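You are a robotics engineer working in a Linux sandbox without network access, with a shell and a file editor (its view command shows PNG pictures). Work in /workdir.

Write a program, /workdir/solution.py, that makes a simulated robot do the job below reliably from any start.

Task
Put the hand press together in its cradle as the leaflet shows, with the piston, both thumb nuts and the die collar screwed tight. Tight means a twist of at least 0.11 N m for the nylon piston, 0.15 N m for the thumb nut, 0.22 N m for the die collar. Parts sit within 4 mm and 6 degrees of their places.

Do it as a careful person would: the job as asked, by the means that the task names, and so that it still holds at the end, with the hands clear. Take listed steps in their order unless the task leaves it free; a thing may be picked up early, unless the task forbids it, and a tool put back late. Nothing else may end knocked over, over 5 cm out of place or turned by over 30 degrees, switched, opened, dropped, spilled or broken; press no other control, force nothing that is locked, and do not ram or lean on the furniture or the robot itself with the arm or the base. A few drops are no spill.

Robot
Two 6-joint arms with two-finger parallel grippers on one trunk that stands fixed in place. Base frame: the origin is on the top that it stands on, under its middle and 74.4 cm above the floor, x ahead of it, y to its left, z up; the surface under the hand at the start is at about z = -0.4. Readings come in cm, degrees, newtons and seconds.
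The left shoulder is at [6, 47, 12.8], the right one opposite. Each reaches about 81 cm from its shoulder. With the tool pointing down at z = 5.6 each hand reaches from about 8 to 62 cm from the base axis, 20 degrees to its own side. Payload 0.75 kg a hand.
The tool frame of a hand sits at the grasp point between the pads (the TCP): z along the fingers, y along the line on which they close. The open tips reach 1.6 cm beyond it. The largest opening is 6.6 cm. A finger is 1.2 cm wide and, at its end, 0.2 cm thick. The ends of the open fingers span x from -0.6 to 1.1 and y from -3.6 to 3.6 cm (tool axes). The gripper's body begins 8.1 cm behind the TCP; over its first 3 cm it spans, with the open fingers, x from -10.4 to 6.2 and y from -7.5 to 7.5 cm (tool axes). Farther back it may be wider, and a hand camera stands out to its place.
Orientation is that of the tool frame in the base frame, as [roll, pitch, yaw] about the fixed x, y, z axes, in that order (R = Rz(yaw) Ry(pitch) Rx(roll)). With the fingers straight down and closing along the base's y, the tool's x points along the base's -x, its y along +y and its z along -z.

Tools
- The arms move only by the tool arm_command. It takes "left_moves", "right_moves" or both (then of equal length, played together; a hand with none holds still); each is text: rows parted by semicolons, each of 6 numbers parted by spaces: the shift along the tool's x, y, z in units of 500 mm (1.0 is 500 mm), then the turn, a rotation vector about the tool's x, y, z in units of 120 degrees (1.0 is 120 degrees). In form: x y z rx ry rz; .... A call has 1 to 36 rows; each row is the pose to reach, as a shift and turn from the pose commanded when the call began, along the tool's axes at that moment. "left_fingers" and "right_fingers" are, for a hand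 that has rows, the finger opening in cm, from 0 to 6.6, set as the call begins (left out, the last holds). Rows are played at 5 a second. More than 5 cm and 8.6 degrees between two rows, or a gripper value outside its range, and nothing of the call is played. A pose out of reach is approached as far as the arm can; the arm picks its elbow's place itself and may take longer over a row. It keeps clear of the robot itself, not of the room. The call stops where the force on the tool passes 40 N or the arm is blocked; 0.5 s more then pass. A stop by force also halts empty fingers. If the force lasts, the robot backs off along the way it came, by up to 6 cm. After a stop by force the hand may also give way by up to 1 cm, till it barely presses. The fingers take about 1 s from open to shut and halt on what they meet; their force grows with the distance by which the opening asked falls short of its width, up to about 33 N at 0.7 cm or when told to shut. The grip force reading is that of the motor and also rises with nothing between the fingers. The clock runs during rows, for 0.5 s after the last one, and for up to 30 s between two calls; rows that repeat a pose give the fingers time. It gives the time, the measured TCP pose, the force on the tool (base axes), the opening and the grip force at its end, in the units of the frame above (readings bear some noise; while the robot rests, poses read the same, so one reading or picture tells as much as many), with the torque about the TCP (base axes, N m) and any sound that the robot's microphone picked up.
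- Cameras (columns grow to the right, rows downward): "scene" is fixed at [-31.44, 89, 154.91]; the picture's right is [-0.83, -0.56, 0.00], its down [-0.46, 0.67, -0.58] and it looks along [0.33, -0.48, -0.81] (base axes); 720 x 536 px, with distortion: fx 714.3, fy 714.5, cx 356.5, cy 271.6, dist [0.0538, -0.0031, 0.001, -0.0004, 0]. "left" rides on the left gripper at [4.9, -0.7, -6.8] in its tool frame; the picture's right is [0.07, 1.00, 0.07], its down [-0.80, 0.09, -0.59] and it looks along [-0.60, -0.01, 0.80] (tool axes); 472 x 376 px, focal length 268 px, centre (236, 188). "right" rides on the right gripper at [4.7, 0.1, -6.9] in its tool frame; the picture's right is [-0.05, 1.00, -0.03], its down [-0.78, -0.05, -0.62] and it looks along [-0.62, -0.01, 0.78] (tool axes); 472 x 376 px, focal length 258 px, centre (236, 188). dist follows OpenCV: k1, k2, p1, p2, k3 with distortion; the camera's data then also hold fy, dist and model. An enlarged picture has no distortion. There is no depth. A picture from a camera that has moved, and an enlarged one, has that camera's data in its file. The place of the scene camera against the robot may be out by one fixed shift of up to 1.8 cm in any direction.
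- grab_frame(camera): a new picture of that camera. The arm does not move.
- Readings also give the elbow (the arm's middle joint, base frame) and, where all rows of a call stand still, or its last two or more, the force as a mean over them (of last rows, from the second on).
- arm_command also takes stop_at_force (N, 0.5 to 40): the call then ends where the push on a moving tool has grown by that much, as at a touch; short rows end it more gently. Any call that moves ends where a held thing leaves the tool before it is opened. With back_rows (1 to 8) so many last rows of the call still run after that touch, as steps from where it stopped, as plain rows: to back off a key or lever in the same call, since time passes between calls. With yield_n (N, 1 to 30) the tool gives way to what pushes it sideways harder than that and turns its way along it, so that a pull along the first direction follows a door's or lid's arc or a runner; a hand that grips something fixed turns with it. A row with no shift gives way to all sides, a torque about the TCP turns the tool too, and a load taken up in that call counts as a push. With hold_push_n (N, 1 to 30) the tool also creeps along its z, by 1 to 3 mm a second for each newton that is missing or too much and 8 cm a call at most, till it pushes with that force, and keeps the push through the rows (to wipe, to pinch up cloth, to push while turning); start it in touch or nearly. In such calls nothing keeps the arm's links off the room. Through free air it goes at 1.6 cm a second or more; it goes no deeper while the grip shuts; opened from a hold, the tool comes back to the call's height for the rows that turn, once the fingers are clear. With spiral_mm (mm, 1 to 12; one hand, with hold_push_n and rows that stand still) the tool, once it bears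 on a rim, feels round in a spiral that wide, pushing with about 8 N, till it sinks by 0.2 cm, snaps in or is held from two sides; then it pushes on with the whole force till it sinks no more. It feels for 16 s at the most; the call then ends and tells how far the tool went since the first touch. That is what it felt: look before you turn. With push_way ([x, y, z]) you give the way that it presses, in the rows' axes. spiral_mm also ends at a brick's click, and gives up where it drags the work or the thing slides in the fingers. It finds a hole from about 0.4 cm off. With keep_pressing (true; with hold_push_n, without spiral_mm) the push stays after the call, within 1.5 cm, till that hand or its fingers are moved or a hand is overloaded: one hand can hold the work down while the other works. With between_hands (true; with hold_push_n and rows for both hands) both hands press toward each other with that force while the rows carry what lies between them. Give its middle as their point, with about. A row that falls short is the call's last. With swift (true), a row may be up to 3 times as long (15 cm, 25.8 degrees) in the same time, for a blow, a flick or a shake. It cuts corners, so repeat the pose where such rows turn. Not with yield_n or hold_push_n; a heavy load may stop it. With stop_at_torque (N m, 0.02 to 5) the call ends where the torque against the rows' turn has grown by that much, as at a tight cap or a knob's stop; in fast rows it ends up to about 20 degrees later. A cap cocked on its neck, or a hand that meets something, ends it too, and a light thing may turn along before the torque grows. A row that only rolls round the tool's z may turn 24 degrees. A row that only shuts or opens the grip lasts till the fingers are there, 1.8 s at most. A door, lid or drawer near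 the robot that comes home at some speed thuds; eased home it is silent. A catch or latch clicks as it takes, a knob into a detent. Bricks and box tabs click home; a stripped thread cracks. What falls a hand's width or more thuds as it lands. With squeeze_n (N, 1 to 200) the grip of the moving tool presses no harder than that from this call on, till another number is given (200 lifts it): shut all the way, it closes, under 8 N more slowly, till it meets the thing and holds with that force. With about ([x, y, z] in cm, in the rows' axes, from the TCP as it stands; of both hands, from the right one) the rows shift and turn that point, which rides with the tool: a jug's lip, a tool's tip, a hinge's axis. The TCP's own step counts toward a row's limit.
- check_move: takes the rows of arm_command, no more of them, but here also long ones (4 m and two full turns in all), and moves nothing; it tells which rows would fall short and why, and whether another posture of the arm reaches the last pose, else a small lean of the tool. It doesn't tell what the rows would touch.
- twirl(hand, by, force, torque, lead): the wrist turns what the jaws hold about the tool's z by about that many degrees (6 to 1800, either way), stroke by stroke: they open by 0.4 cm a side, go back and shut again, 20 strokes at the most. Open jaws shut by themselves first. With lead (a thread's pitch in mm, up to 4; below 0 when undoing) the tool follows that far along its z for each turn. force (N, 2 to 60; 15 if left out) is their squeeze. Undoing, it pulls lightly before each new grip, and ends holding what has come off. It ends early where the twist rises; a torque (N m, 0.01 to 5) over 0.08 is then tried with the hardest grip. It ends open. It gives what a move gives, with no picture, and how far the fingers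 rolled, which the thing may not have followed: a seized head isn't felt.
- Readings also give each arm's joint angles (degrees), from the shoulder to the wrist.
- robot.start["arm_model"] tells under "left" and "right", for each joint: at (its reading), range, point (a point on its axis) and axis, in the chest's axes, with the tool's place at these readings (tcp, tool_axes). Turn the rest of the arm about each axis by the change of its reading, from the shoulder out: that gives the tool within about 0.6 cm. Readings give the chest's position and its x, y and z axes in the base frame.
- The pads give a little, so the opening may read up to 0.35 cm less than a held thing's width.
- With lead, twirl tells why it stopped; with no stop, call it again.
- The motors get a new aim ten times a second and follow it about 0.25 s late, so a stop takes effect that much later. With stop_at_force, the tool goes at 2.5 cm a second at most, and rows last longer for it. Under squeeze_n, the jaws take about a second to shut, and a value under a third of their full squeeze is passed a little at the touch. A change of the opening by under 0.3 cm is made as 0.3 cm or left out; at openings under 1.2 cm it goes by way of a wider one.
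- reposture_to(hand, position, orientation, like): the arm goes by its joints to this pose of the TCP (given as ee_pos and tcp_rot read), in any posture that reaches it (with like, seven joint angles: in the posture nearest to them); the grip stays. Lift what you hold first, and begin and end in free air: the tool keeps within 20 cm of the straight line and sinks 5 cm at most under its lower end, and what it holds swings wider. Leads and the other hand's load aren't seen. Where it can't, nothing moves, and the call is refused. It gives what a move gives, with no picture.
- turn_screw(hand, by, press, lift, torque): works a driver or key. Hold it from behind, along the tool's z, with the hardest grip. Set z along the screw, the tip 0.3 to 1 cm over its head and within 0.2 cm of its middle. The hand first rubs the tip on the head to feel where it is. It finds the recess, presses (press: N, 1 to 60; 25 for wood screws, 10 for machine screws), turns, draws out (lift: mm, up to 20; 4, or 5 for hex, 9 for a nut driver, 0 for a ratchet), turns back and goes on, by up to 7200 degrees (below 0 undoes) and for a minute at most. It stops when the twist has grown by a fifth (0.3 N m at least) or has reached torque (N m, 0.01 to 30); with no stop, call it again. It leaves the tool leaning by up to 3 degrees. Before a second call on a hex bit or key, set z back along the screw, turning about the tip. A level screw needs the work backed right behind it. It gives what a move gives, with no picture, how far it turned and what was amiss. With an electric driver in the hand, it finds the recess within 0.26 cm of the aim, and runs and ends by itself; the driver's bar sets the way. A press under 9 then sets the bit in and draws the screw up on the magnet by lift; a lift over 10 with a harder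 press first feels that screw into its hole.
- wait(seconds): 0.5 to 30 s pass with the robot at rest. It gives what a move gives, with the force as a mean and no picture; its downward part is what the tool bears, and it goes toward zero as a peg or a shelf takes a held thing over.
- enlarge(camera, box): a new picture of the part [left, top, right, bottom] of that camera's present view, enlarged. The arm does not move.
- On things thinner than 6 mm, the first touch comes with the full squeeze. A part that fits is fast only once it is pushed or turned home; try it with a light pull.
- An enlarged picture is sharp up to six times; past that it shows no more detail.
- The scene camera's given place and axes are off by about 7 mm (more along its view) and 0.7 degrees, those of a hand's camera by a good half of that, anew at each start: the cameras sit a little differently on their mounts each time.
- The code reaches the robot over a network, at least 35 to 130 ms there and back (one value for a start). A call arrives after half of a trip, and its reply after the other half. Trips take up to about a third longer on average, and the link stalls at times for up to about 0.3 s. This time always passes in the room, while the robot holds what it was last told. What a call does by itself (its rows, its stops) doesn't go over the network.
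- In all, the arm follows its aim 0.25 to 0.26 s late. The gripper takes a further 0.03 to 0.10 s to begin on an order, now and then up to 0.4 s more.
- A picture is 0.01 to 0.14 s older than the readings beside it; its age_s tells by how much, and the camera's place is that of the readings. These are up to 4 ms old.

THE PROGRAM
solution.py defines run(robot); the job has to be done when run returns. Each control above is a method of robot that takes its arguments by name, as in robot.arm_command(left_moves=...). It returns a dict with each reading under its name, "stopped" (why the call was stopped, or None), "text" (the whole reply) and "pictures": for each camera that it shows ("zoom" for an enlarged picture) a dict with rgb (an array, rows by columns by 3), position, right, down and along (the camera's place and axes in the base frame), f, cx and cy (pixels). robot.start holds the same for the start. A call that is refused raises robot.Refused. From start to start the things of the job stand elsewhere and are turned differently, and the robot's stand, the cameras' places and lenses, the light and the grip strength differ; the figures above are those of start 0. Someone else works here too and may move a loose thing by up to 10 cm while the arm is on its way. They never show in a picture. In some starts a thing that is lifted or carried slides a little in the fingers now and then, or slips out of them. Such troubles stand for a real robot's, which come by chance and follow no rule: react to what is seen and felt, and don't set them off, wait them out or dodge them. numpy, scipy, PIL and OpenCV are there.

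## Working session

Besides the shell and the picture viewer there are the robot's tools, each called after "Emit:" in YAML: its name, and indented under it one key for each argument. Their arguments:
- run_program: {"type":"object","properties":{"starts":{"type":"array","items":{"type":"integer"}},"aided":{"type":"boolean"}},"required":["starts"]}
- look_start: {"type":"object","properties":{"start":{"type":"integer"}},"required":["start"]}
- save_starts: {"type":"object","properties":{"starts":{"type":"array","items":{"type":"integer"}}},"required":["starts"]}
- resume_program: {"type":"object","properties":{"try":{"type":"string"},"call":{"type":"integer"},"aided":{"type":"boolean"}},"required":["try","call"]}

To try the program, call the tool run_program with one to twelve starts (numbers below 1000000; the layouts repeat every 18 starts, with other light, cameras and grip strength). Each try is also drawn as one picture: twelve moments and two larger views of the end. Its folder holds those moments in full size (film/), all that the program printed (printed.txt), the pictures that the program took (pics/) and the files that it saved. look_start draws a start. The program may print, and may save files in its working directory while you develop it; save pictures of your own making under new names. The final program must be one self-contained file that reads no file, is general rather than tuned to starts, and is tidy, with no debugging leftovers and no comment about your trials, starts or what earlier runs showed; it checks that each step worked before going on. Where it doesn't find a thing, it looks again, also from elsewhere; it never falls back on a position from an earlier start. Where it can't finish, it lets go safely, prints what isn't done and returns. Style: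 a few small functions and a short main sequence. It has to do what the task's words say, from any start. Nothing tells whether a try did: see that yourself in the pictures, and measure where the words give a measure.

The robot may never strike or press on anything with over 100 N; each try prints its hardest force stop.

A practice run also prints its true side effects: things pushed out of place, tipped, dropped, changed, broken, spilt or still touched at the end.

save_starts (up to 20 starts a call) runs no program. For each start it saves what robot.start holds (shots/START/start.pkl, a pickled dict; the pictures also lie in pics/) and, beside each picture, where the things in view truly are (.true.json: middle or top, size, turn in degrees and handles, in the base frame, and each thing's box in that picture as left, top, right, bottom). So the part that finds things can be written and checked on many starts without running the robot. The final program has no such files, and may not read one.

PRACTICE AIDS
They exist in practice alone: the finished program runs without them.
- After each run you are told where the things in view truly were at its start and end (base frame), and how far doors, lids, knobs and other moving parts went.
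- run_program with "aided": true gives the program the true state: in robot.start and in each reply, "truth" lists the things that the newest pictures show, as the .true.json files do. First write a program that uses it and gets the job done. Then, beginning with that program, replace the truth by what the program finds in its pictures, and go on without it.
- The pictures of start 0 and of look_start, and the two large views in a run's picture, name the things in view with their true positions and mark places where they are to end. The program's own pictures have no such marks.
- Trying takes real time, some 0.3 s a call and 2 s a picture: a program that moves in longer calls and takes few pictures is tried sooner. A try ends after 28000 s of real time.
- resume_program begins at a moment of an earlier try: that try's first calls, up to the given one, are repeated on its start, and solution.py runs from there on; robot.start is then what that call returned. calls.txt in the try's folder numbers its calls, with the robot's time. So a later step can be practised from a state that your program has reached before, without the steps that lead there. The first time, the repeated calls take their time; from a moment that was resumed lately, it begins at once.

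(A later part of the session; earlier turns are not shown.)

View /workdir/pics/a.png

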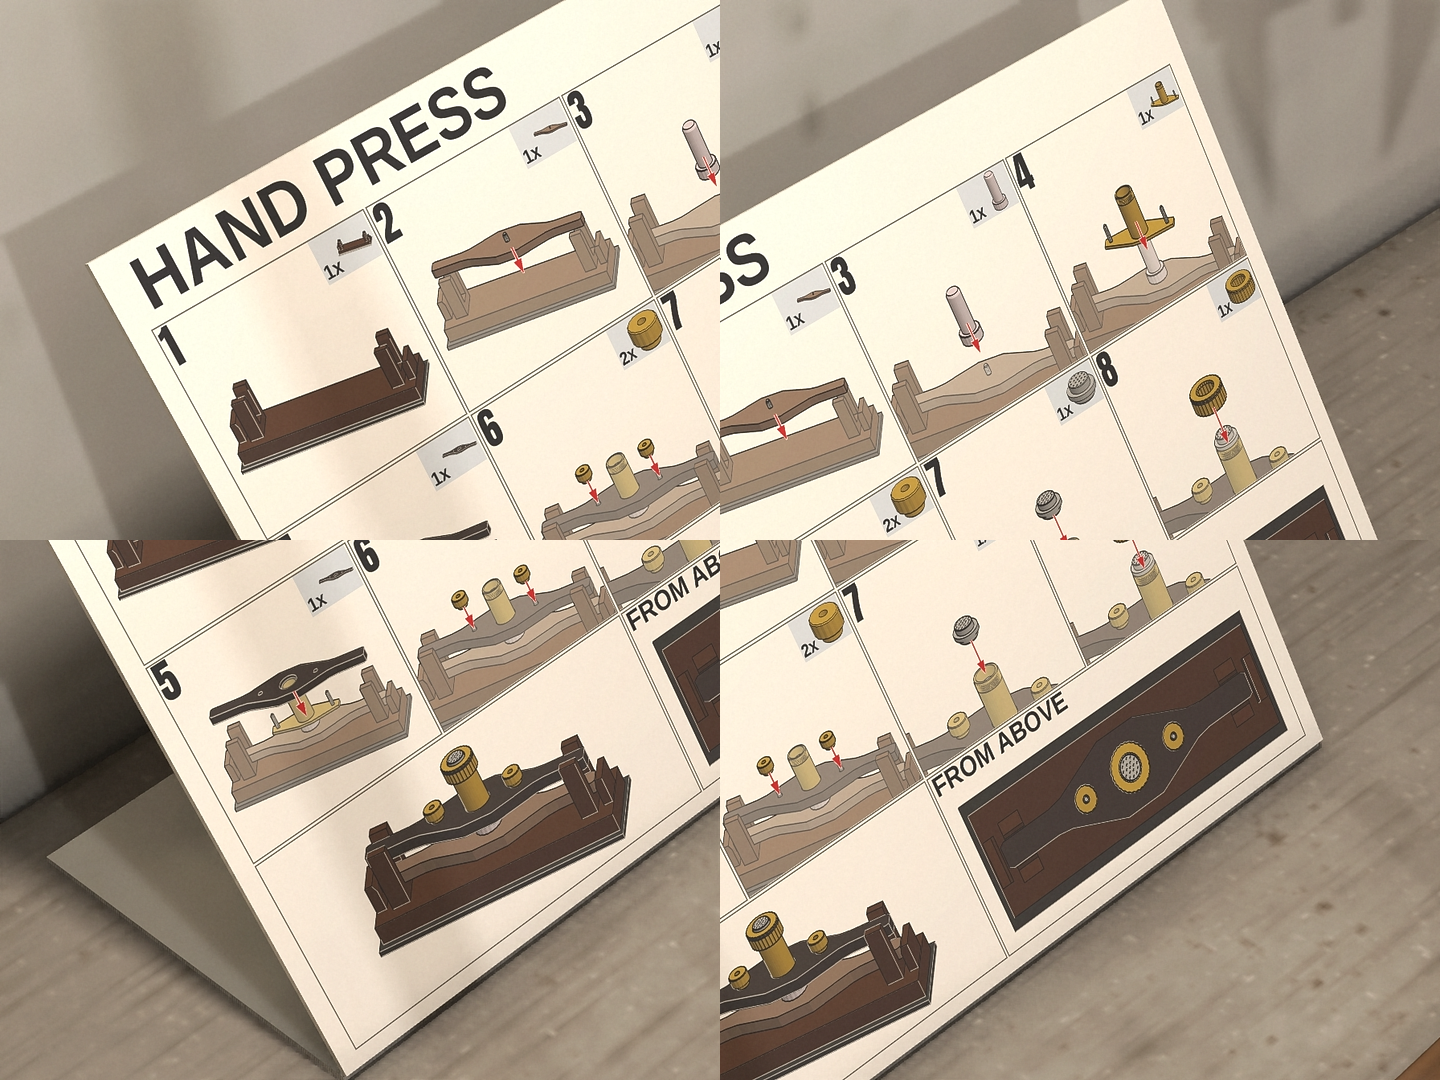

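View /workdir/pics/b.png

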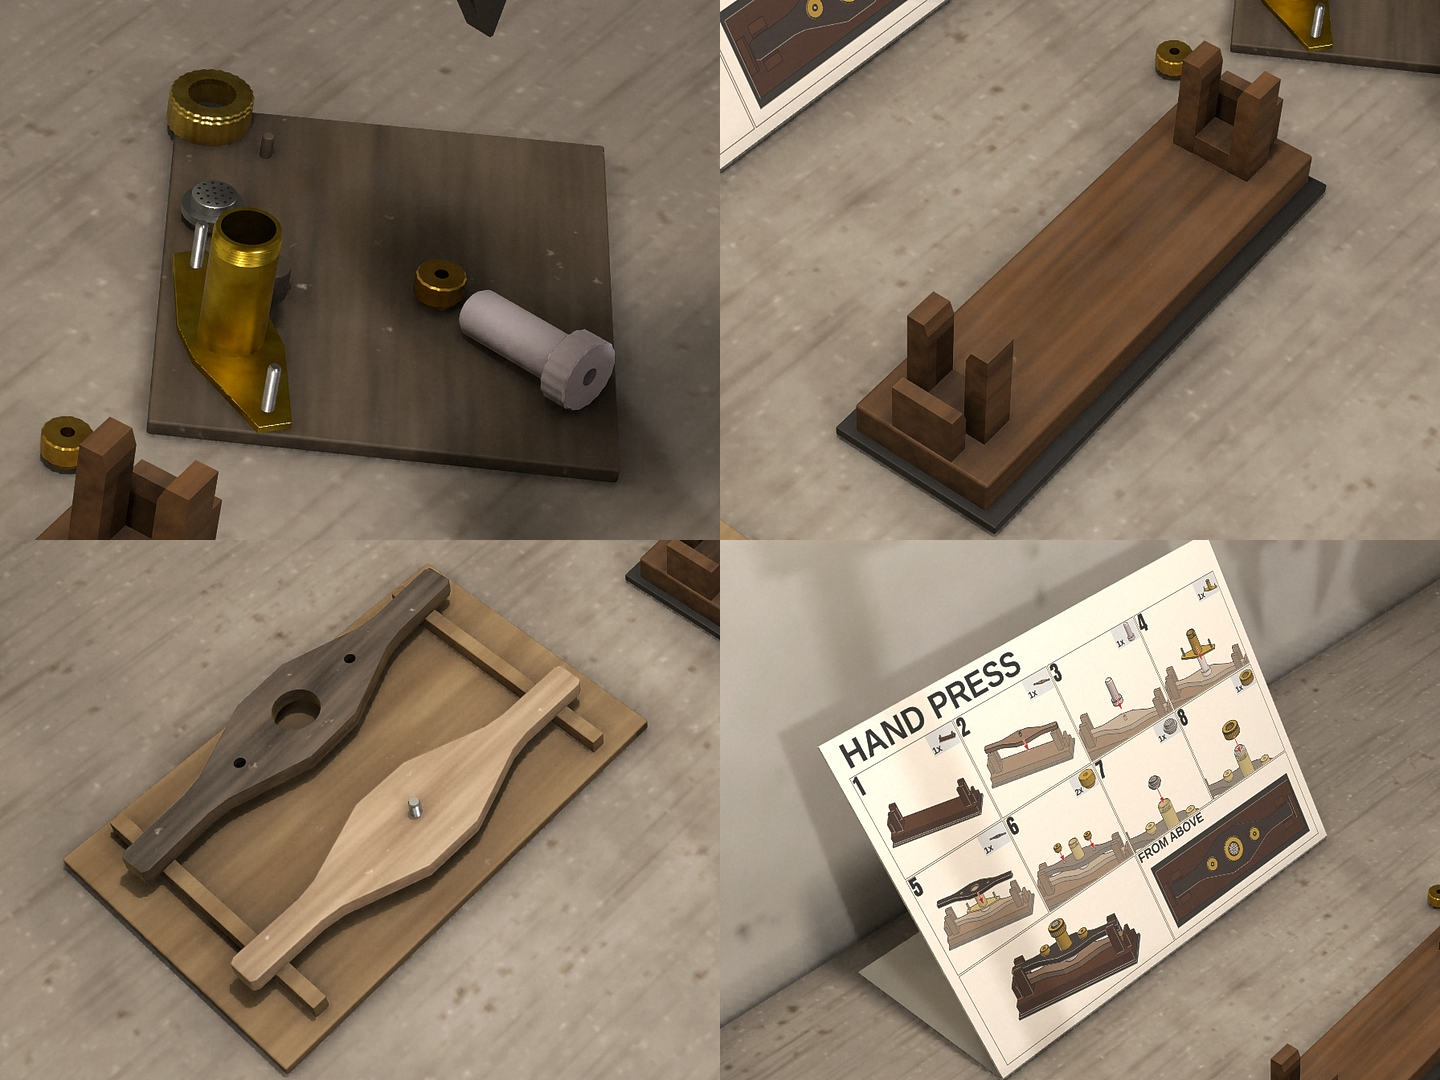

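Emit:
save_starts:
  starts: [18,19,20,21,22,23,24,25,26,27,28,29,30,31,32,33,34,35,36,54]

```text
shots/18: start.pkl, pics/000_scene.true.json, pics/000_right.true.json, pics/000_left.true.json
shots/19: start.pkl, pics/000_scene.true.json, pics/000_right.true.json, pics/000_left.true.json
shots/20: start.pkl, pics/000_scene.true.json, pics/000_right.true.json, pics/000_left.true.json
shots/21: start.pkl, pics/000_scene.true.json, pics/000_right.true.json, pics/000_left.true.json
shots/22: start.pkl, pics/000_scene.true.json, pics/000_right.true.json, pics/000_left.true.json
shots/23: start.pkl, pics/000_scene.true.json, pics/000_right.true.json, pics/000_left.true.json
shots/24: start.pkl, pics/000_scene.true.json, pics/000_right.true.json, pics/000_left.true.json
shots/25: start.pkl, pics/000_scene.true.json, pics/000_right.true.json, pics/000_left.true.json
shots/26: start.pkl, pics/000_scene.true.json, pics/000_right.true.json, pics/000_left.true.json
shots/27: start.pkl, pics/000_scene.true.json, pics/000_right.true.json, pics/000_left.true.json
shots/28: start.pkl, pics/000_scene.true.json, pics/000_right.true.json, pics/000_left.true.json
shots/29: start.pkl, pics/000_scene.true.json, pics/000_right.true.json, pics/000_left.true.json
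shots/30: start.pkl, pics/000_scene.true.json, pics/000_right.true.json, pics/000_left.true.json
shots/31: start.pkl, pics/000_scene.true.json, pics/000_right.true.json, pics/000_left.true.json
shots/32: start.pkl, pics/000_scene.true.json, pics/000_right.true.json, pics/000_left.true.json
shots/33: start.pkl, pics/000_scene.true.json, pics/000_right.true.json, pics/000_left.true.json
shots/34: start.pkl, pics/000_scene.true.json, pics/000_right.true.json, pics/000_left.true.json
shots/35: start.pkl, pics/000_scene.true.json, pics/000_right.true.json, pics/000_left.true.json
shots/36: start.pkl, pics/000_scene.true.json, pics/000_right.true.json, pics/000_left.true.json
shots/54: start.pkl, pics/000_scene.true.json, pics/000_right.true.json, pics/000_left.true.json
```

```bash
cd /workdir; cat > truth_all.py <<'EOF'
import json,glob,os
def things(i):
    out=[]
    for c in ('scene','right','left'):
        for t in json.load(open(f'shots/{i}/pics/000_{c}.true.json'))['things']:
            if not any(o['name']==t['name'] and o['centre']==t['centre'] for o in out): out.append(t)
    return out
if __name__=='__main__':
  ids=sorted(int(os.path.basename(p)) for p in glob.glob('shots/*'))
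  for i in sorted(ids,key=lambda i:(i%18,i)):
    T=things(i); g=lambda n:[t for t in T if t['name']==n]
    s=''
    for n,k in (('press cradle','cr'),('pale press bar','pb'),('dark press bar','db'),('brass parts board','bo'),('hand press leaflet','lf')):
        for t in g(n): s+=f" {k}({t['centre'][0]:.0f},{t['centre'][1]:.0f},{t['yaw']:.0f})"
    s+=f" s={g('press cradle')[0]['size'][0]/31.2:.3f} z={g('press cradle')[0]['foot_top_z'][0]} tilts:"
    for n,k in (('brass barrel','B'),('nylon piston','P'),('steel die','D'),('die collar','C'),('thumb nut','N'),('pale press bar','pb'),('dark press bar','db')):
        for t in g(n):
            if t['tilt']: s+=f" {k}{t['tilt']}"
    print(i,s)
EOF
python3 truth_all.py
```

```text
0  cr(29,-2,-90) pb(28,40,90) db(37,39,-90) bo(34,-33,-80) lf(62,-9,-95) s=1.000 z=-0.4 tilts: B14 P96
18  cr(29,-2,-90) pb(28,40,90) db(37,39,-90) bo(34,-33,-80) lf(62,-9,-95) s=1.000 z=-0.4 tilts: B14 P96
36  cr(29,-2,-90) pb(28,40,90) db(37,39,-90) bo(34,-33,-80) lf(62,-9,-95) s=1.000 z=-0.4 tilts: B14 P96
54  cr(29,-2,-90) pb(28,40,90) db(37,39,-90) bo(34,-33,-80) lf(62,-9,-95) s=1.000 z=-0.4 tilts: B14 P96
1  cr(26,4,-98) pb(31,42,75) db(41,36,77) bo(28,-28,-98) lf(60,3,-101) s=1.083 z=-0.1 tilts: P96 C20
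19  cr(26,4,-98) pb(31,42,75) db(41,36,77) bo(28,-28,-98) lf(60,3,-101) s=1.083 z=-0.1 tilts: P96 C20
2  cr(27,-15,-81) pb(17,24,78) db(27,22,73) bo(41,-44,-82) lf(59,-4,-86) s=1.003 z=-0.1 tilts: P96
20  cr(27,-15,-81) pb(17,24,78) db(27,22,73) bo(41,-44,-82) lf(59,-4,-86) s=1.003 z=-0.1 tilts: P96
3  cr(33,-11,-93) pb(23,28,84) db(33,27,66) bo(36,-42,-83) lf(64,-5,-89) s=1.013 z=-0.3 tilts: P96 C14
21  cr(33,-11,-93) pb(23,28,84) db(33,27,66) bo(36,-42,-83) lf(64,-5,-89) s=1.013 z=-0.3 tilts: P96 C14
4  cr(31,-21,-75) pb(23,17,103) db(34,19,107) bo(43,-55,-45) s=0.984 z=0.0 tilts: P96
22  cr(31,-21,-75) pb(23,17,103) db(34,19,107) bo(43,-55,-45) s=0.984 z=0.0 tilts: P96
5  cr(26,10,-87) pb(26,48,96) db(36,46,90) bo(35,-24,-99) lf(60,4,-91) s=1.074 z=-0.5 tilts: P105
23  cr(26,10,-87) pb(26,48,96) db(36,46,90) bo(35,-24,-99) lf(60,4,-91) s=1.074 z=-0.5 tilts: P105
6  cr(30,-17,-80) pb(21,16,126) db(30,22,-54) bo(43,-46,-80) lf(62,-15,-81) s=1.000 z=-0.9 tilts: P90
24  cr(30,-17,-80) pb(21,16,126) db(30,22,-54) bo(43,-46,-80) s=1.000 z=-0.9 tilts: P90
7  cr(29,-2,-89) pb(30,40,91) db(39,38,-99) bo(39,-34,-78) lf(61,2,-85) s=1.045 z=0.0 tilts: B6 P96
25  cr(29,-2,-89) pb(30,40,91) db(39,38,-99) bo(39,-34,-78) lf(61,2,-85) s=1.045 z=0.0 tilts: B6 P96
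8  cr(25,8,-87) pb(27,46,80) db(39,42,102) bo(34,-22,-87) lf(58,3,-90) s=1.006 z=0.0 tilts: P95 D36
26  cr(25,8,-87) pb(27,46,80) db(39,42,102) bo(34,-22,-87) lf(58,3,-90) s=1.006 z=0.0 tilts: P95 D36
9  cr(23,4,-93) pb(23,40,99) db(32,39,103) bo(30,-29,-94) lf(56,1,-99) s=1.019 z=-0.8 tilts: P96
27  cr(23,4,-93) pb(23,40,99) db(32,39,103) bo(30,-29,-94) lf(56,1,-99) s=1.019 z=-0.8 tilts: P96
10  cr(29,11,-87) pb(26,51,92) db(38,51,95) lf(63,9,-81) s=0.997 z=-0.6 tilts: P104 N90
28  cr(29,11,-87) pb(26,51,92) db(38,51,95) bo(39,-20,-89) lf(63,9,-81) s=0.997 z=-0.6 tilts: P104 N90
11  cr(27,-2,-87) pb(24,37,98) db(34,37,74) bo(36,-34,-87) lf(59,4,-86) s=1.080 z=-0.3 tilts: P96
29  cr(27,-2,-87) pb(24,37,98) db(34,37,74) bo(36,-34,-87) lf(59,4,-86) s=1.080 z=-0.3 tilts: P96
12  cr(33,2,-107) pb(26,43,-103) db(38,41,73) bo(37,-32,-91) lf(61,5,-91) s=1.010 z=-0.2 tilts: P105 C13
30  cr(33,2,-107) pb(26,43,-103) db(38,41,73) bo(37,-32,-91) lf(61,5,-91) s=1.010 z=-0.2 tilts: P105 C13
13  cr(34,3,-124) pb(37,41,-111) db(46,40,84) bo(32,-27,-96) lf(59,-4,-101) s=0.978 z=-0.1 tilts: P96
31  cr(34,3,-124) pb(37,41,-111) db(46,40,84) bo(32,-27,-96) lf(59,-4,-101) s=0.978 z=-0.1 tilts: P96
14  cr(25,-15,-79) pb(16,21,101) db(24,23,98) bo(36,-46,-77) lf(54,-6,-79) s=1.013 z=-0.6 tilts: P96 C14
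32  cr(25,-15,-79) pb(15,21,101) db(24,23,98) bo(36,-46,-77) lf(54,-6,-79) s=1.013 z=-0.6 tilts: P96 C14
15  cr(29,-5,-87) pb(27,32,97) db(35,33,97) bo(32,-43,-91) lf(59,2,-97) s=1.087 z=-0.9 tilts: P96
33  cr(29,-5,-87) pb(27,32,97) db(35,33,97) bo(32,-43,-91) lf(59,2,-97) s=1.087 z=-0.9 tilts: P96
16  cr(28,7,-97) pb(28,48,-122) db(38,44,-124) bo(28,-25,-93) lf(58,-0,-91) s=0.981 z=-0.4 tilts: P96
34  cr(28,7,-97) pb(28,48,-122) db(38,44,-124) bo(28,-25,-93) lf(58,-0,-91) s=0.981 z=-0.4 tilts: P96
17  cr(27,9,-115) pb(34,45,-75) db(42,47,88) bo(23,-24,-98) lf(54,-5,-104) s=1.029 z=-0.8 tilts: P96
35  cr(27,9,-115) pb(34,44,-75) db(42,47,88) bo(23,-24,-98) lf(54,-5,-104) s=1.029 z=-0.8 tilts: P96
```

```bash
mkdir -p /workdir/dev; cd /workdir; cat > dev/base.py <<'EOF'
import numpy as np, cv2, pickle, os, time
from scipy.spatial.transform import Rotation as Rot
def pose(p,R):
    T=np.eye(4); T[:3,:3]=R; T[:3,3]=p; return T
def rv(v): return Rot.from_rotvec(v).as_matrix()
def rx(d): return rv([np.radians(d),0,0])
def ry(d): return rv([0,np.radians(d),0])
def rz(d): return rv([0,0,np.radians(d)])
DOWN=np.diag([-1.,1,-1])
inv=np.linalg.inv
class Arm:
    def __init__(s,robot,side):
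        s.robot=robot; s.side=side; s.update(robot.start); s.log=[]
    def update(s,r):
        s.r=r
        s.T=pose(r[s.side+'_ee_pos'],Rot.from_euler('xyz',r[s.side+'_tcp_rot'],degrees=True).as_matrix())
        s.q=np.array(r[s.side+'_joint angles']); s.opening=r[s.side+'_opening']; s.F=np.array(r[s.side+'_ft_force'])
        return r
    def rows(s,T,step=3.,turn=7.,hold=1):
        D=inv(s.T)@T; w=Rot.from_matrix(D[:3,:3]).as_rotvec(degrees=True)
        n=int(max(1,np.ceil(np.linalg.norm(D[:3,3])/step),np.ceil(np.linalg.norm(w)/turn)))
        rows=[np.r_[D[:3,3]/50,w/120]*k/n for k in range(1,n+1)]
        return rows+[rows[-1]]*hold
    def cmd(s,rows,fingers=None,**kw):
        kw[s.side+'_moves']='; '.join(' '.join(f'{v:.6f}' for v in r) for r in rows)
        if fingers is not None: kw[s.side+'_fingers']=fingers
        return s.update(s.robot.arm_command(**kw))
    def move(s,T,fingers=None,step=3.,turn=7.,hold=1,**kw):
        return s.cmd(s.rows(T,step,turn,hold),fingers,**kw)
    def shot(s,box=(0,0,472,376)):
        p=s.robot.enlarge(camera=s.side,box=list(box))['pictures']['zoom']
        p=dict(p); p['T']=s.T.copy(); p['q']=s.q.copy(); p['side']=s.side; p['opening']=s.opening; p['F']=s.F
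        s.log.append(p); return p
EOF
cat > solution.py <<'EOF'
import sys; sys.path.insert(0,'/workdir/dev')
from base import *
def run(robot):
    print(os.getcwd())
    R=Arm(robot,'right'); L=Arm(robot,'left')
    t=time.time()
    r=L.move(pose([28,40,25],DOWN)); print(time.time()-t, r['text'], list(r['pictures']), list(r))
    for P in ([28,-25,25],[28,-25,25],[28,-25,25],[28,-25,20],[28,-25,20],[28,-25,20]):
        t=time.time(); r=R.move(pose(P,DOWN)); print(time.time()-t, r['t'], r['right_ee_pos'], r['right_tcp_rot'], r['right_ft_force'], r['right_torque'],list(r['pictures']))
    t=time.time(); p=R.shot(); print(time.time()-t,{k:v for k,v in p.items() if k!='rgb'})
    for o in (6.6,4,2,0):
        r=R.move(R.T,fingers=o,hold=5); print(r['right_opening'],r['right_grasp_force'], r['t'])
        R.shot((118,60,354,237))
    print(robot.check_move(right_moves='0 0 0.1 0 0 0; 0 0.9 0.1 0 0 0')['text'])
    pickle.dump(R.log,open('log.pkl','wb'))
EOF
```

```text
(no output)
```

Emit:
run_program:
  starts: [0]

```text
start 0: the program ran to its end; ended at 19 s after 17 calls; force stops 0; side effects: none; picture: runs/004_start0/film.png
truly, at the start (base frame, cm): pale press bar middle [28.2, 40.1, 3.0], turned 90.0 degrees; brass barrel middle [44.0, -22.4, 3.2], turned -86.0 degrees; dark press bar middle [37.1, 38.8, 2.3], turned -90.0 degrees; steel die middle [24.0, -32.3, 1.1], turned -36.0 degrees; nylon piston middle [38.6, -38.0, 1.7], turned 60.0 degrees; thumb nut middle [32.4, -30.2, 1.1], turned 130.0 degrees; thumb nut middle [26.9, -25.8, 1.1], turned -135.0 degrees; die collar middle [29.4, -43.7, 1.2], turned -104.0 degrees; press cradle middle [28.6, -1.7, 4.1], turned -90.0 degrees; brass parts board middle [34.1, -33.4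, 0.7], turned -80.0 degrees; hand press leaflet middle [62.0, -9.3, 12.9], turned -95.0 degrees; ribbed bar board middle [32.0, 39.4, 0.7], turned -97.0 degrees
truly, at the end (base frame, cm): pale press bar middle [28.2, 40.1, 3.0], turned 90.0 degrees; brass barrel middle [44.0, -22.4, 3.2], turned -86.0 degrees; dark press bar middle [37.1, 38.8, 2.3], turned -90.0 degrees; steel die middle [24.0, -32.3, 1.1], turned -36.0 degrees; nylon piston middle [38.6, -38.0, 1.7], turned 60.0 degrees; thumb nut middle [32.4, -30.2, 1.1], turned 130.0 degrees; thumb nut middle [26.9, -25.8, 1.1], turned -135.0 degrees; die collar middle [29.4, -43.7, 1.2], turned -104.0 degrees; brass parts board middle [34.1, -33.4, 0.7], turned -80.0 degrees; ribbed bar board middle [32.0, 39.4, 0.7], turned -97.0 degrees; press cradle middle [28.6, -1.7, 4.1], turned -90.0 degrees; hand press leaflet middle [62.0, -9.3, 12.9], turned -95.0 degrees
, 94.7, 17.6]
left_elbow: [-0.2, 48.98, 42.7]
right_ee_pos: [33.01, -12.41, 21.97]
right_tcp_rot: [-179.3, -0.7, -179.8]
right_ft_force: [-0.2, -0.5, -0.2]
right_torque: [-0.01, -0.14, -0.01]
right_opening: 6.59
right_grasp_force: 0.0
right_joint angles: [52.0, 16.7, 0.0, 69.3, 0.1, 95.0, 51.8]
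right_elbow: [14.81, -35.71, 39.81]
left joints allow a turn about the tool's z of: [190.0, -150.0]
chest position: [0.0, -0.01, 12.81]
chest axes: [[1.0, 0.0, 0.0], [0.0, 1.0, 0.0], [0.0, 0.0, 1.0]] [] ['stopped', 'text', 't', 'left_ee_pos', 'left_tcp_rot', 'left_ft_force', 'left_torque', 'left_opening', 'left_grasp_force', 'left_joint angles', 'left_elbow', 'right_ee_pos', 'right_tcp_rot', 'right_ft_force', 'right_torque', 'right_opening', 'right_grasp_force', 'right_joint angles', 'right_elbow', "left joints allow a turn about the tool's z of", 'chest position', 'chest axes', 'pictures']
1.2286982536315918 4.2 [28.18, -24.84, 24.84] [179.9, 0.0, 179.8] [5.0, 4.1, 1.6] [0.09, -0.13, -0.04] []
0.8331325054168701 5.4 [28.01, -25.0, 25.0] [179.9, -0.1, 179.8] [4.3, 4.8, 2.6] [0.12, -0.12, 0.01] []
1.0291626453399658 6.4 [27.93, -25.02, 25.03] [180.0, -0.1, 180.0] [4.5, 3.4, 2.1] [0.2, -0.06, -0.03] []
0.8290221691131592 7.6 [27.85, -25.14, 20.19] [179.9, 0.0, -179.8] [3.4, 3.2, 2.0] [-0.07, 0.18, -0.03] []
0.6640071868896484 8.7 [27.99, -25.02, 20.21] [179.6, 0.4, -179.8] [0.0, -0.5, 2.4] [-0.03, 0.18, 0.0] []
0.6794435977935791 9.7 [28.0, -24.99, 20.04] [179.8, 0.1, -179.8] [-2.0, 0.0, 0.5] [0.07, -0.07, 0.05] []
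0.4735536575317383 {'position': array([ 23.27, -25.01,  26.95]), 'right': array([0.0409, 0.9987, 0.0285]), 'down': array([ 0.7824, -0.0497,  0.6209]), 'along': array([ 0.6215, -0.0032, -0.7834]), 'f': 258.2, 'cx': 236.0, 'cy': 188.0, 'age_s': 0.04, 'T': array([[-9.99992385e-01, -3.49672244e-03,  1.73312245e-03,
         2.80000000e+01],
       [-3.49064610e-03,  9.99987794e-01,  3.49672244e-03,
        -2.49900000e+01],
       [-1.74532837e-03,  3.49064610e-03, -9.99992385e-01,
         2.00400000e+01],
       [ 0.00000000e+00,  0.00000000e+00,  0.00000000e+00,
         1.00000000e+00]]), 'q': array([ 4.490e+01, -8.900e+00,  0.000e+00,  1.053e+02,  1.000e-01,
        8.340e+01,  4.460e+01]), 'side': 'right', 'opening': 6.59, 'F': array([-2. ,  0. ,  0.5])}
6.59 0.0 11.6
4.0 0.1 13.9
2.02 0.1 16.3
0.0 25.5 18.6
right hand would fall short: row 2 (row 2: the arm is stretched; short by 15.2 cm and 0.0 degrees; no clear posture reaches the last pose from here)
```

```bash
cd /workdir; head -12 runs/004_start0/printed.txt; ls runs/004_start0 runs/004_start0/pics; python3 -c "
import pickle,cv2,numpy as np
L=pickle.load(open('runs/004_start0/log.pkl','rb'))
for p in L: print(p['rgb'].shape,p['f'],p['cx'],p['cy'])
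ims=[cv2.resize(p['rgb'][...,::-1],(720,540)) for p in L]+[np.zeros((540,720,3),np.uint8)]
cv2.imwrite('pics/a.png',np.vstack([np.hstack(ims[:3]),np.hstack(ims[3:])]))
"
```

```text
/workdir/runs/004_start0
1.5638301372528076 t: 2.4
left_ee_pos: [28.17, 39.93, 24.95]
left_tcp_rot: [-180.0, -0.4, -179.9]
left_ft_force: [5.6, -1.1, 3.3]
left_torque: [0.1, 0.13, 0.04]
left_opening: 6.59
left_grasp_force: 0.1
left_joint angles: [17.6, -23.5, 0.0, 109.3, 0.1, 94.7, 17.6]
left_elbow: [-0.2, 48.98, 42.7]
right_ee_pos: [33.01, -12.41, 21.97]
right_tcp_rot: [-179.3, -0.7, -179.8]
runs/004_start0:
calls.txt
film
film.png
log.pkl
pics
printed.txt
solution.py

runs/004_start0/pics:
000_left.json
000_left.png
000_right.json
000_right.png
000_scene.json
000_scene.png
009_zoom.json
009_zoom.png
012_zoom.json
012_zoom.png
014_zoom.json
014_zoom.png
016_zoom.json
016_zoom.png
019_zoom.json
019_zoom.png
(376, 472, 3) 258.2 236.0 188.0
(376, 472, 3) 516.3 236.0 267.0
(376, 472, 3) 516.3 236.0 267.0
(376, 472, 3) 516.3 236.0 267.0
(376, 472, 3) 516.3 236.0 267.0
```

View /workdir/pics/a.png

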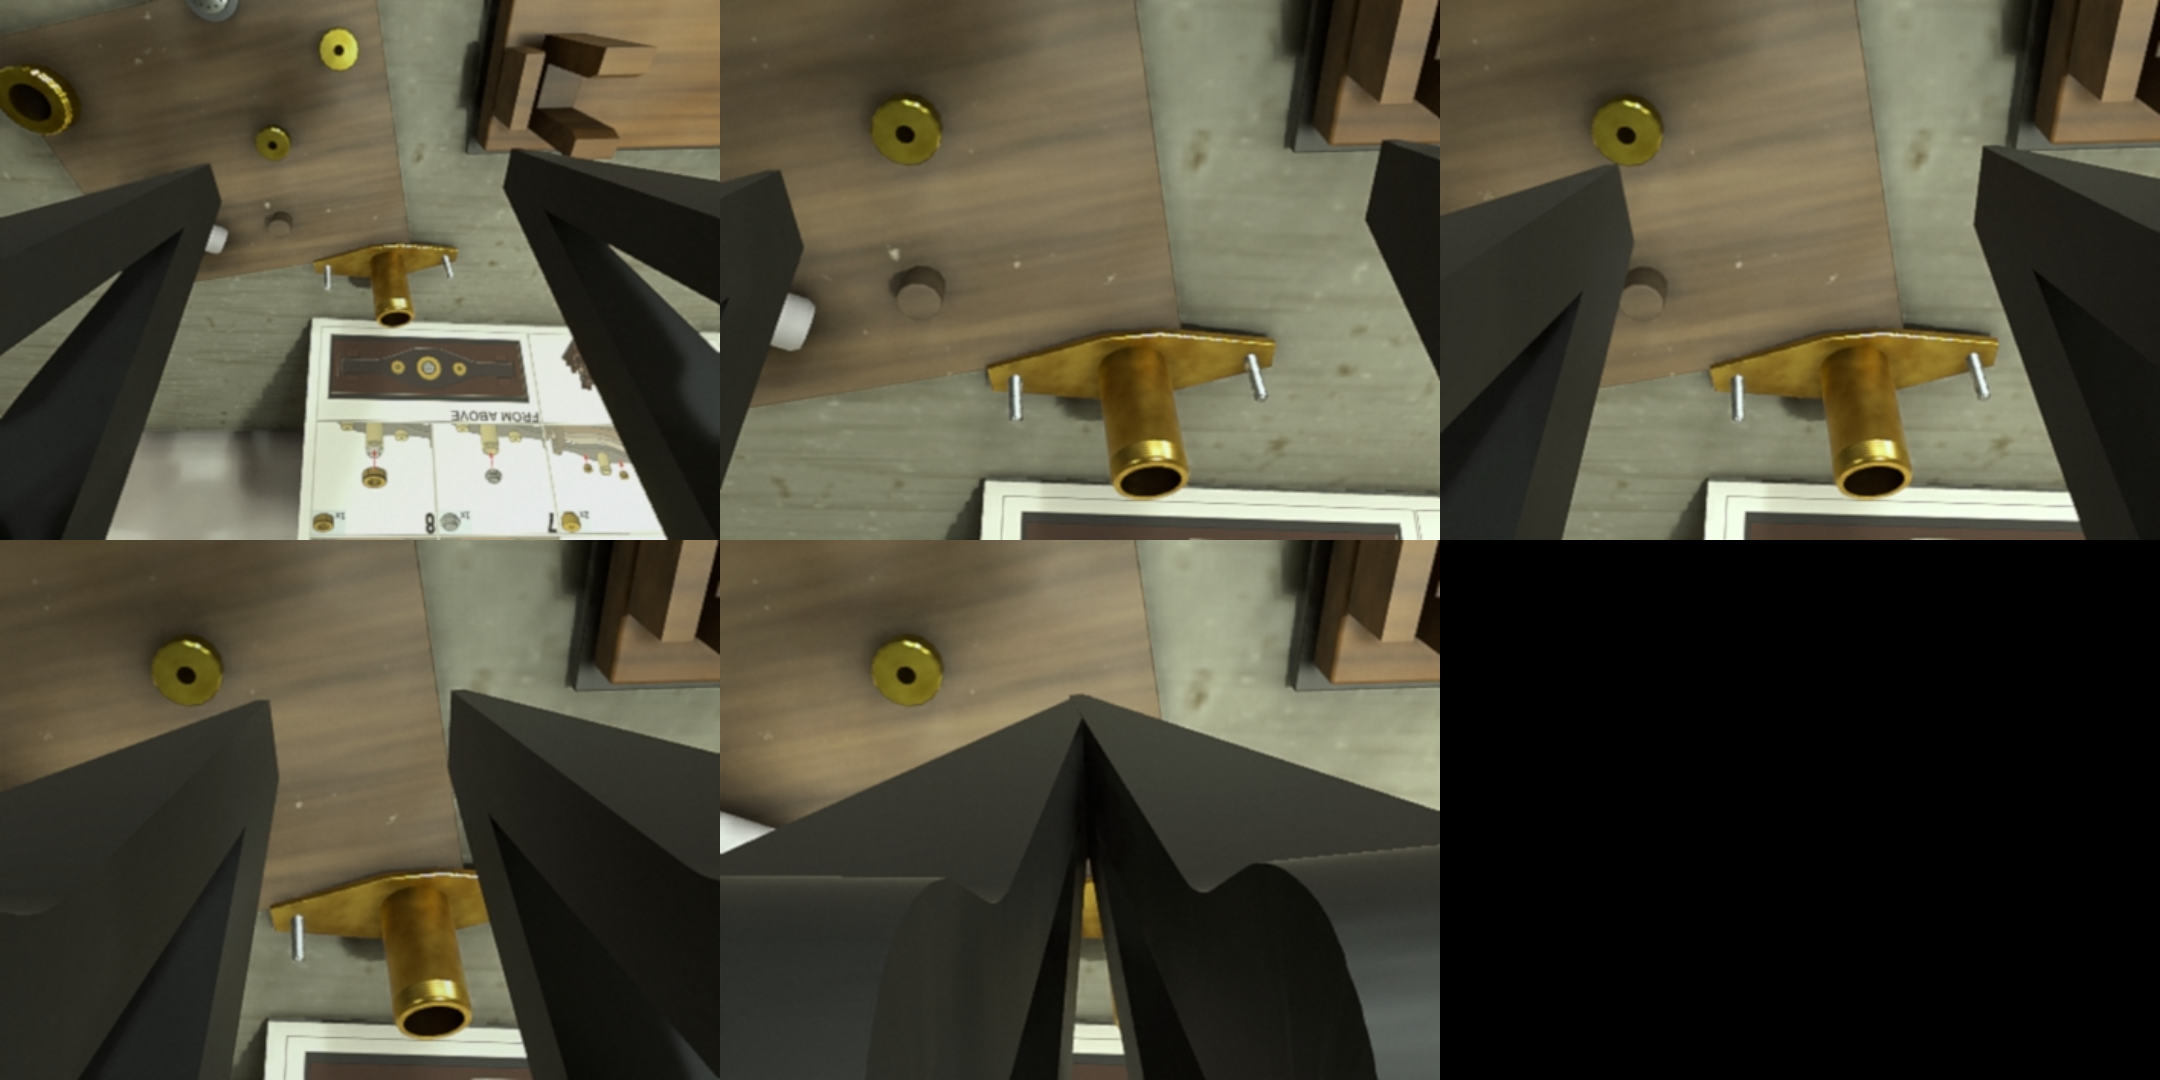

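```bash
cd /workdir; cat >> dev/base.py <<'EOF'
def mosaic(arm,n=2,rows=None):
    w,h=472//n,376//n
    tiles=[[arm.robot.enlarge(camera=arm.side,box=[i*w,j*h,(i+1)*w,(j+1)*h])['pictures']['zoom'] for i in range(n)] for j in range(rows or n)]
    p=dict(tiles[0][0]); p['rgb']=np.vstack([np.hstack([t['rgb'] for t in row]) for row in tiles])
    p['tiles']=[[(t['f'],t['cx'],t['cy']) for t in row] for row in tiles]
    p['T']=arm.T.copy(); p['q']=arm.q.copy(); p['side']=arm.side; p['opening']=arm.opening; p['F']=arm.F
    p['tau']=arm.r[arm.side+'_torque']
    arm.log.append(p); return p
EOF
cat > solution.py <<'EOF'
import sys; sys.path.insert(0,'/workdir/dev')
from base import *
def run(robot):
    R=Arm(robot,'right'); L=Arm(robot,'left')
    rng=np.random.default_rng(1)
    L.move(pose([25,50,28],DOWN))
    for A,sg in ((R,-1),(L,1)):
        A.move(pose([28,sg*25,25],DOWN))
        for k in range(40):
            y=sg*rng.uniform(0,42)
            P=[rng.uniform(20,38),y,rng.uniform(15,27)]
            az=np.degrees(np.arctan2(P[1]-sg*47,P[0]-6))
            Rm=rx(rng.uniform(-15,15))@ry(rng.uniform(-15,20))@rz(az*.5+rng.uniform(-80,80))@DOWN
            r=A.move(pose(P,Rm),hold=2)
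            if r['stopped']: print(k,r['stopped'])
            p=mosaic(A)
        A.move(pose([25,sg*50,28],DOWN))
    print(p['tiles'])
    pickle.dump(R.log+L.log,open('log.pkl','wb'))
    pickle.dump(robot.start,open('start.pkl','wb'))
EOF
```

```text
(no output)
```

Emit:
run_program:
  starts: [0,1]

```text
start 0: the program ran to its end; ended at 291 s after 405 calls; force stops 0; side effects: none; picture: runs/005_start0/film.png
truly, at the start (base frame, cm): pale press bar middle [28.2, 40.1, 3.0], turned 90.0 degrees; brass barrel middle [44.0, -22.4, 3.2], turned -86.0 degrees; dark press bar middle [37.1, 38.8, 2.3], turned -90.0 degrees; steel die middle [24.0, -32.3, 1.1], turned -36.0 degrees; nylon piston middle [38.6, -38.0, 1.7], turned 60.0 degrees; thumb nut middle [32.4, -30.2, 1.1], turned 130.0 degrees; thumb nut middle [26.9, -25.8, 1.1], turned -135.0 degrees; die collar middle [29.4, -43.7, 1.2], turned -104.0 degrees; press cradle middle [28.6, -1.7, 4.1], turned -90.0 degrees; brass parts board middle [34.1, -33.4, 0.7], turned -80.0 degrees; hand press leaflet middle [62.0, -9.3, 12.9], turned -95.0 degrees; ribbed bar board middle [32.0, 39.4, 0.7], turned -97.0 degrees
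truly, at the end (base frame, cm): pale press bar middle [28.2, 40.1, 3.0], turned 90.0 degrees; brass barrel middle [44.0, -22.4, 3.2], turned -86.0 degrees; dark press bar middle [37.1, 38.8, 2.3], turned -90.0 degrees; steel die middle [24.0, -32.3, 1.1], turned -36.0 degrees; nylon piston middle [38.6, -38.0, 1.7], turned 60.0 degrees; thumb nut middle [32.4, -30.2, 1.1], turned 130.0 degrees; thumb nut middle [26.9, -25.8, 1.1], turned -135.0 degrees; die collar middle [29.4, -43.7, 1.2], turned -104.0 degrees; ribbed bar board middle [32.0, 39.4, 0.7], turned -97.0 degrees; brass parts board middle [34.1, -33.4, 0.7], turned -80.0 degrees
[[(535.7, 472.0, 376.0), (535.7, 0.0, 376.0)], [(535.7, 472.0, 0.0), (535.7, 0.0, 0.0)]]

start 1: the program ran to its end; ended at 272 s after 405 calls; force stops 0; side effects: none; picture: runs/005_start1/film.png
truly, at the start (base frame, cm): pale press bar middle [30.8, 41.9, 3.0], turned 75.0 degrees; brass barrel middle [37.7, -17.8, 4.1], turned 38.0 degrees; dark press bar middle [40.7, 35.6, 2.4], turned 77.0 degrees; steel die middle [25.2, -34.8, 1.5], turned 40.0 degrees; nylon piston middle [31.3, -35.2, 2.2], turned -142.0 degrees; thumb nut middle [20.8, -24.5, 1.5], turned 76.0 degrees; thumb nut middle [19.1, -34.0, 1.5], turned 139.0 degrees; die collar middle [38.8, -35.4, 1.4], turned 57.0 degrees; press cradle middle [26.0, 4.4, 4.8], turned -98.0 degrees; ribbed bar board middle [36.4, 39.1, 0.8], turned -116.0 degrees; brass parts board middle [28.4, -28.3, 1.1], turned -98.0 degrees; hand press leaflet middle [59.5, 3.4, 13.1], turned -101.0 degrees
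truly, at the end (base frame, cm): pale press bar middle [30.8, 41.9, 3.0], turned 75.0 degrees; brass barrel middle [37.7, -17.8, 4.1], turned 38.0 degrees; dark press bar middle [40.7, 35.6, 2.4], turned 77.0 degrees; steel die middle [25.2, -34.8, 1.5], turned 40.0 degrees; nylon piston middle [31.3, -35.2, 2.2], turned -142.0 degrees; thumb nut middle [20.8, -24.5, 1.5], turned 76.0 degrees; thumb nut middle [19.1, -34.0, 1.5], turned 139.0 degrees; die collar middle [38.8, -35.4, 1.4], turned 57.0 degrees; ribbed bar board middle [36.4, 39.1, 0.8], turned -116.0 degrees; brass parts board middle [28.4, -28.3, 1.1], turned -98.0 degrees
[[(537.1, 472.0, 376.0), (537.1, 0.0, 376.0)], [(537.1, 472.0, 0.0), (537.1, 0.0, 0.0)]]
```

```bash
cd /workdir; python3 -c "
import pickle,cv2,numpy as np
L=pickle.load(open('runs/005_start1/log.pkl','rb'))
ims=[cv2.resize(p['rgb'][...,::-1],(472,376),interpolation=cv2.INTER_AREA) for p in L[:6]+L[40:46]]
cv2.imwrite('pics/a.png',np.vstack([np.hstack(ims[i:i+4]) for i in (0,4,8)]))
"
```

```text
(no output)
```

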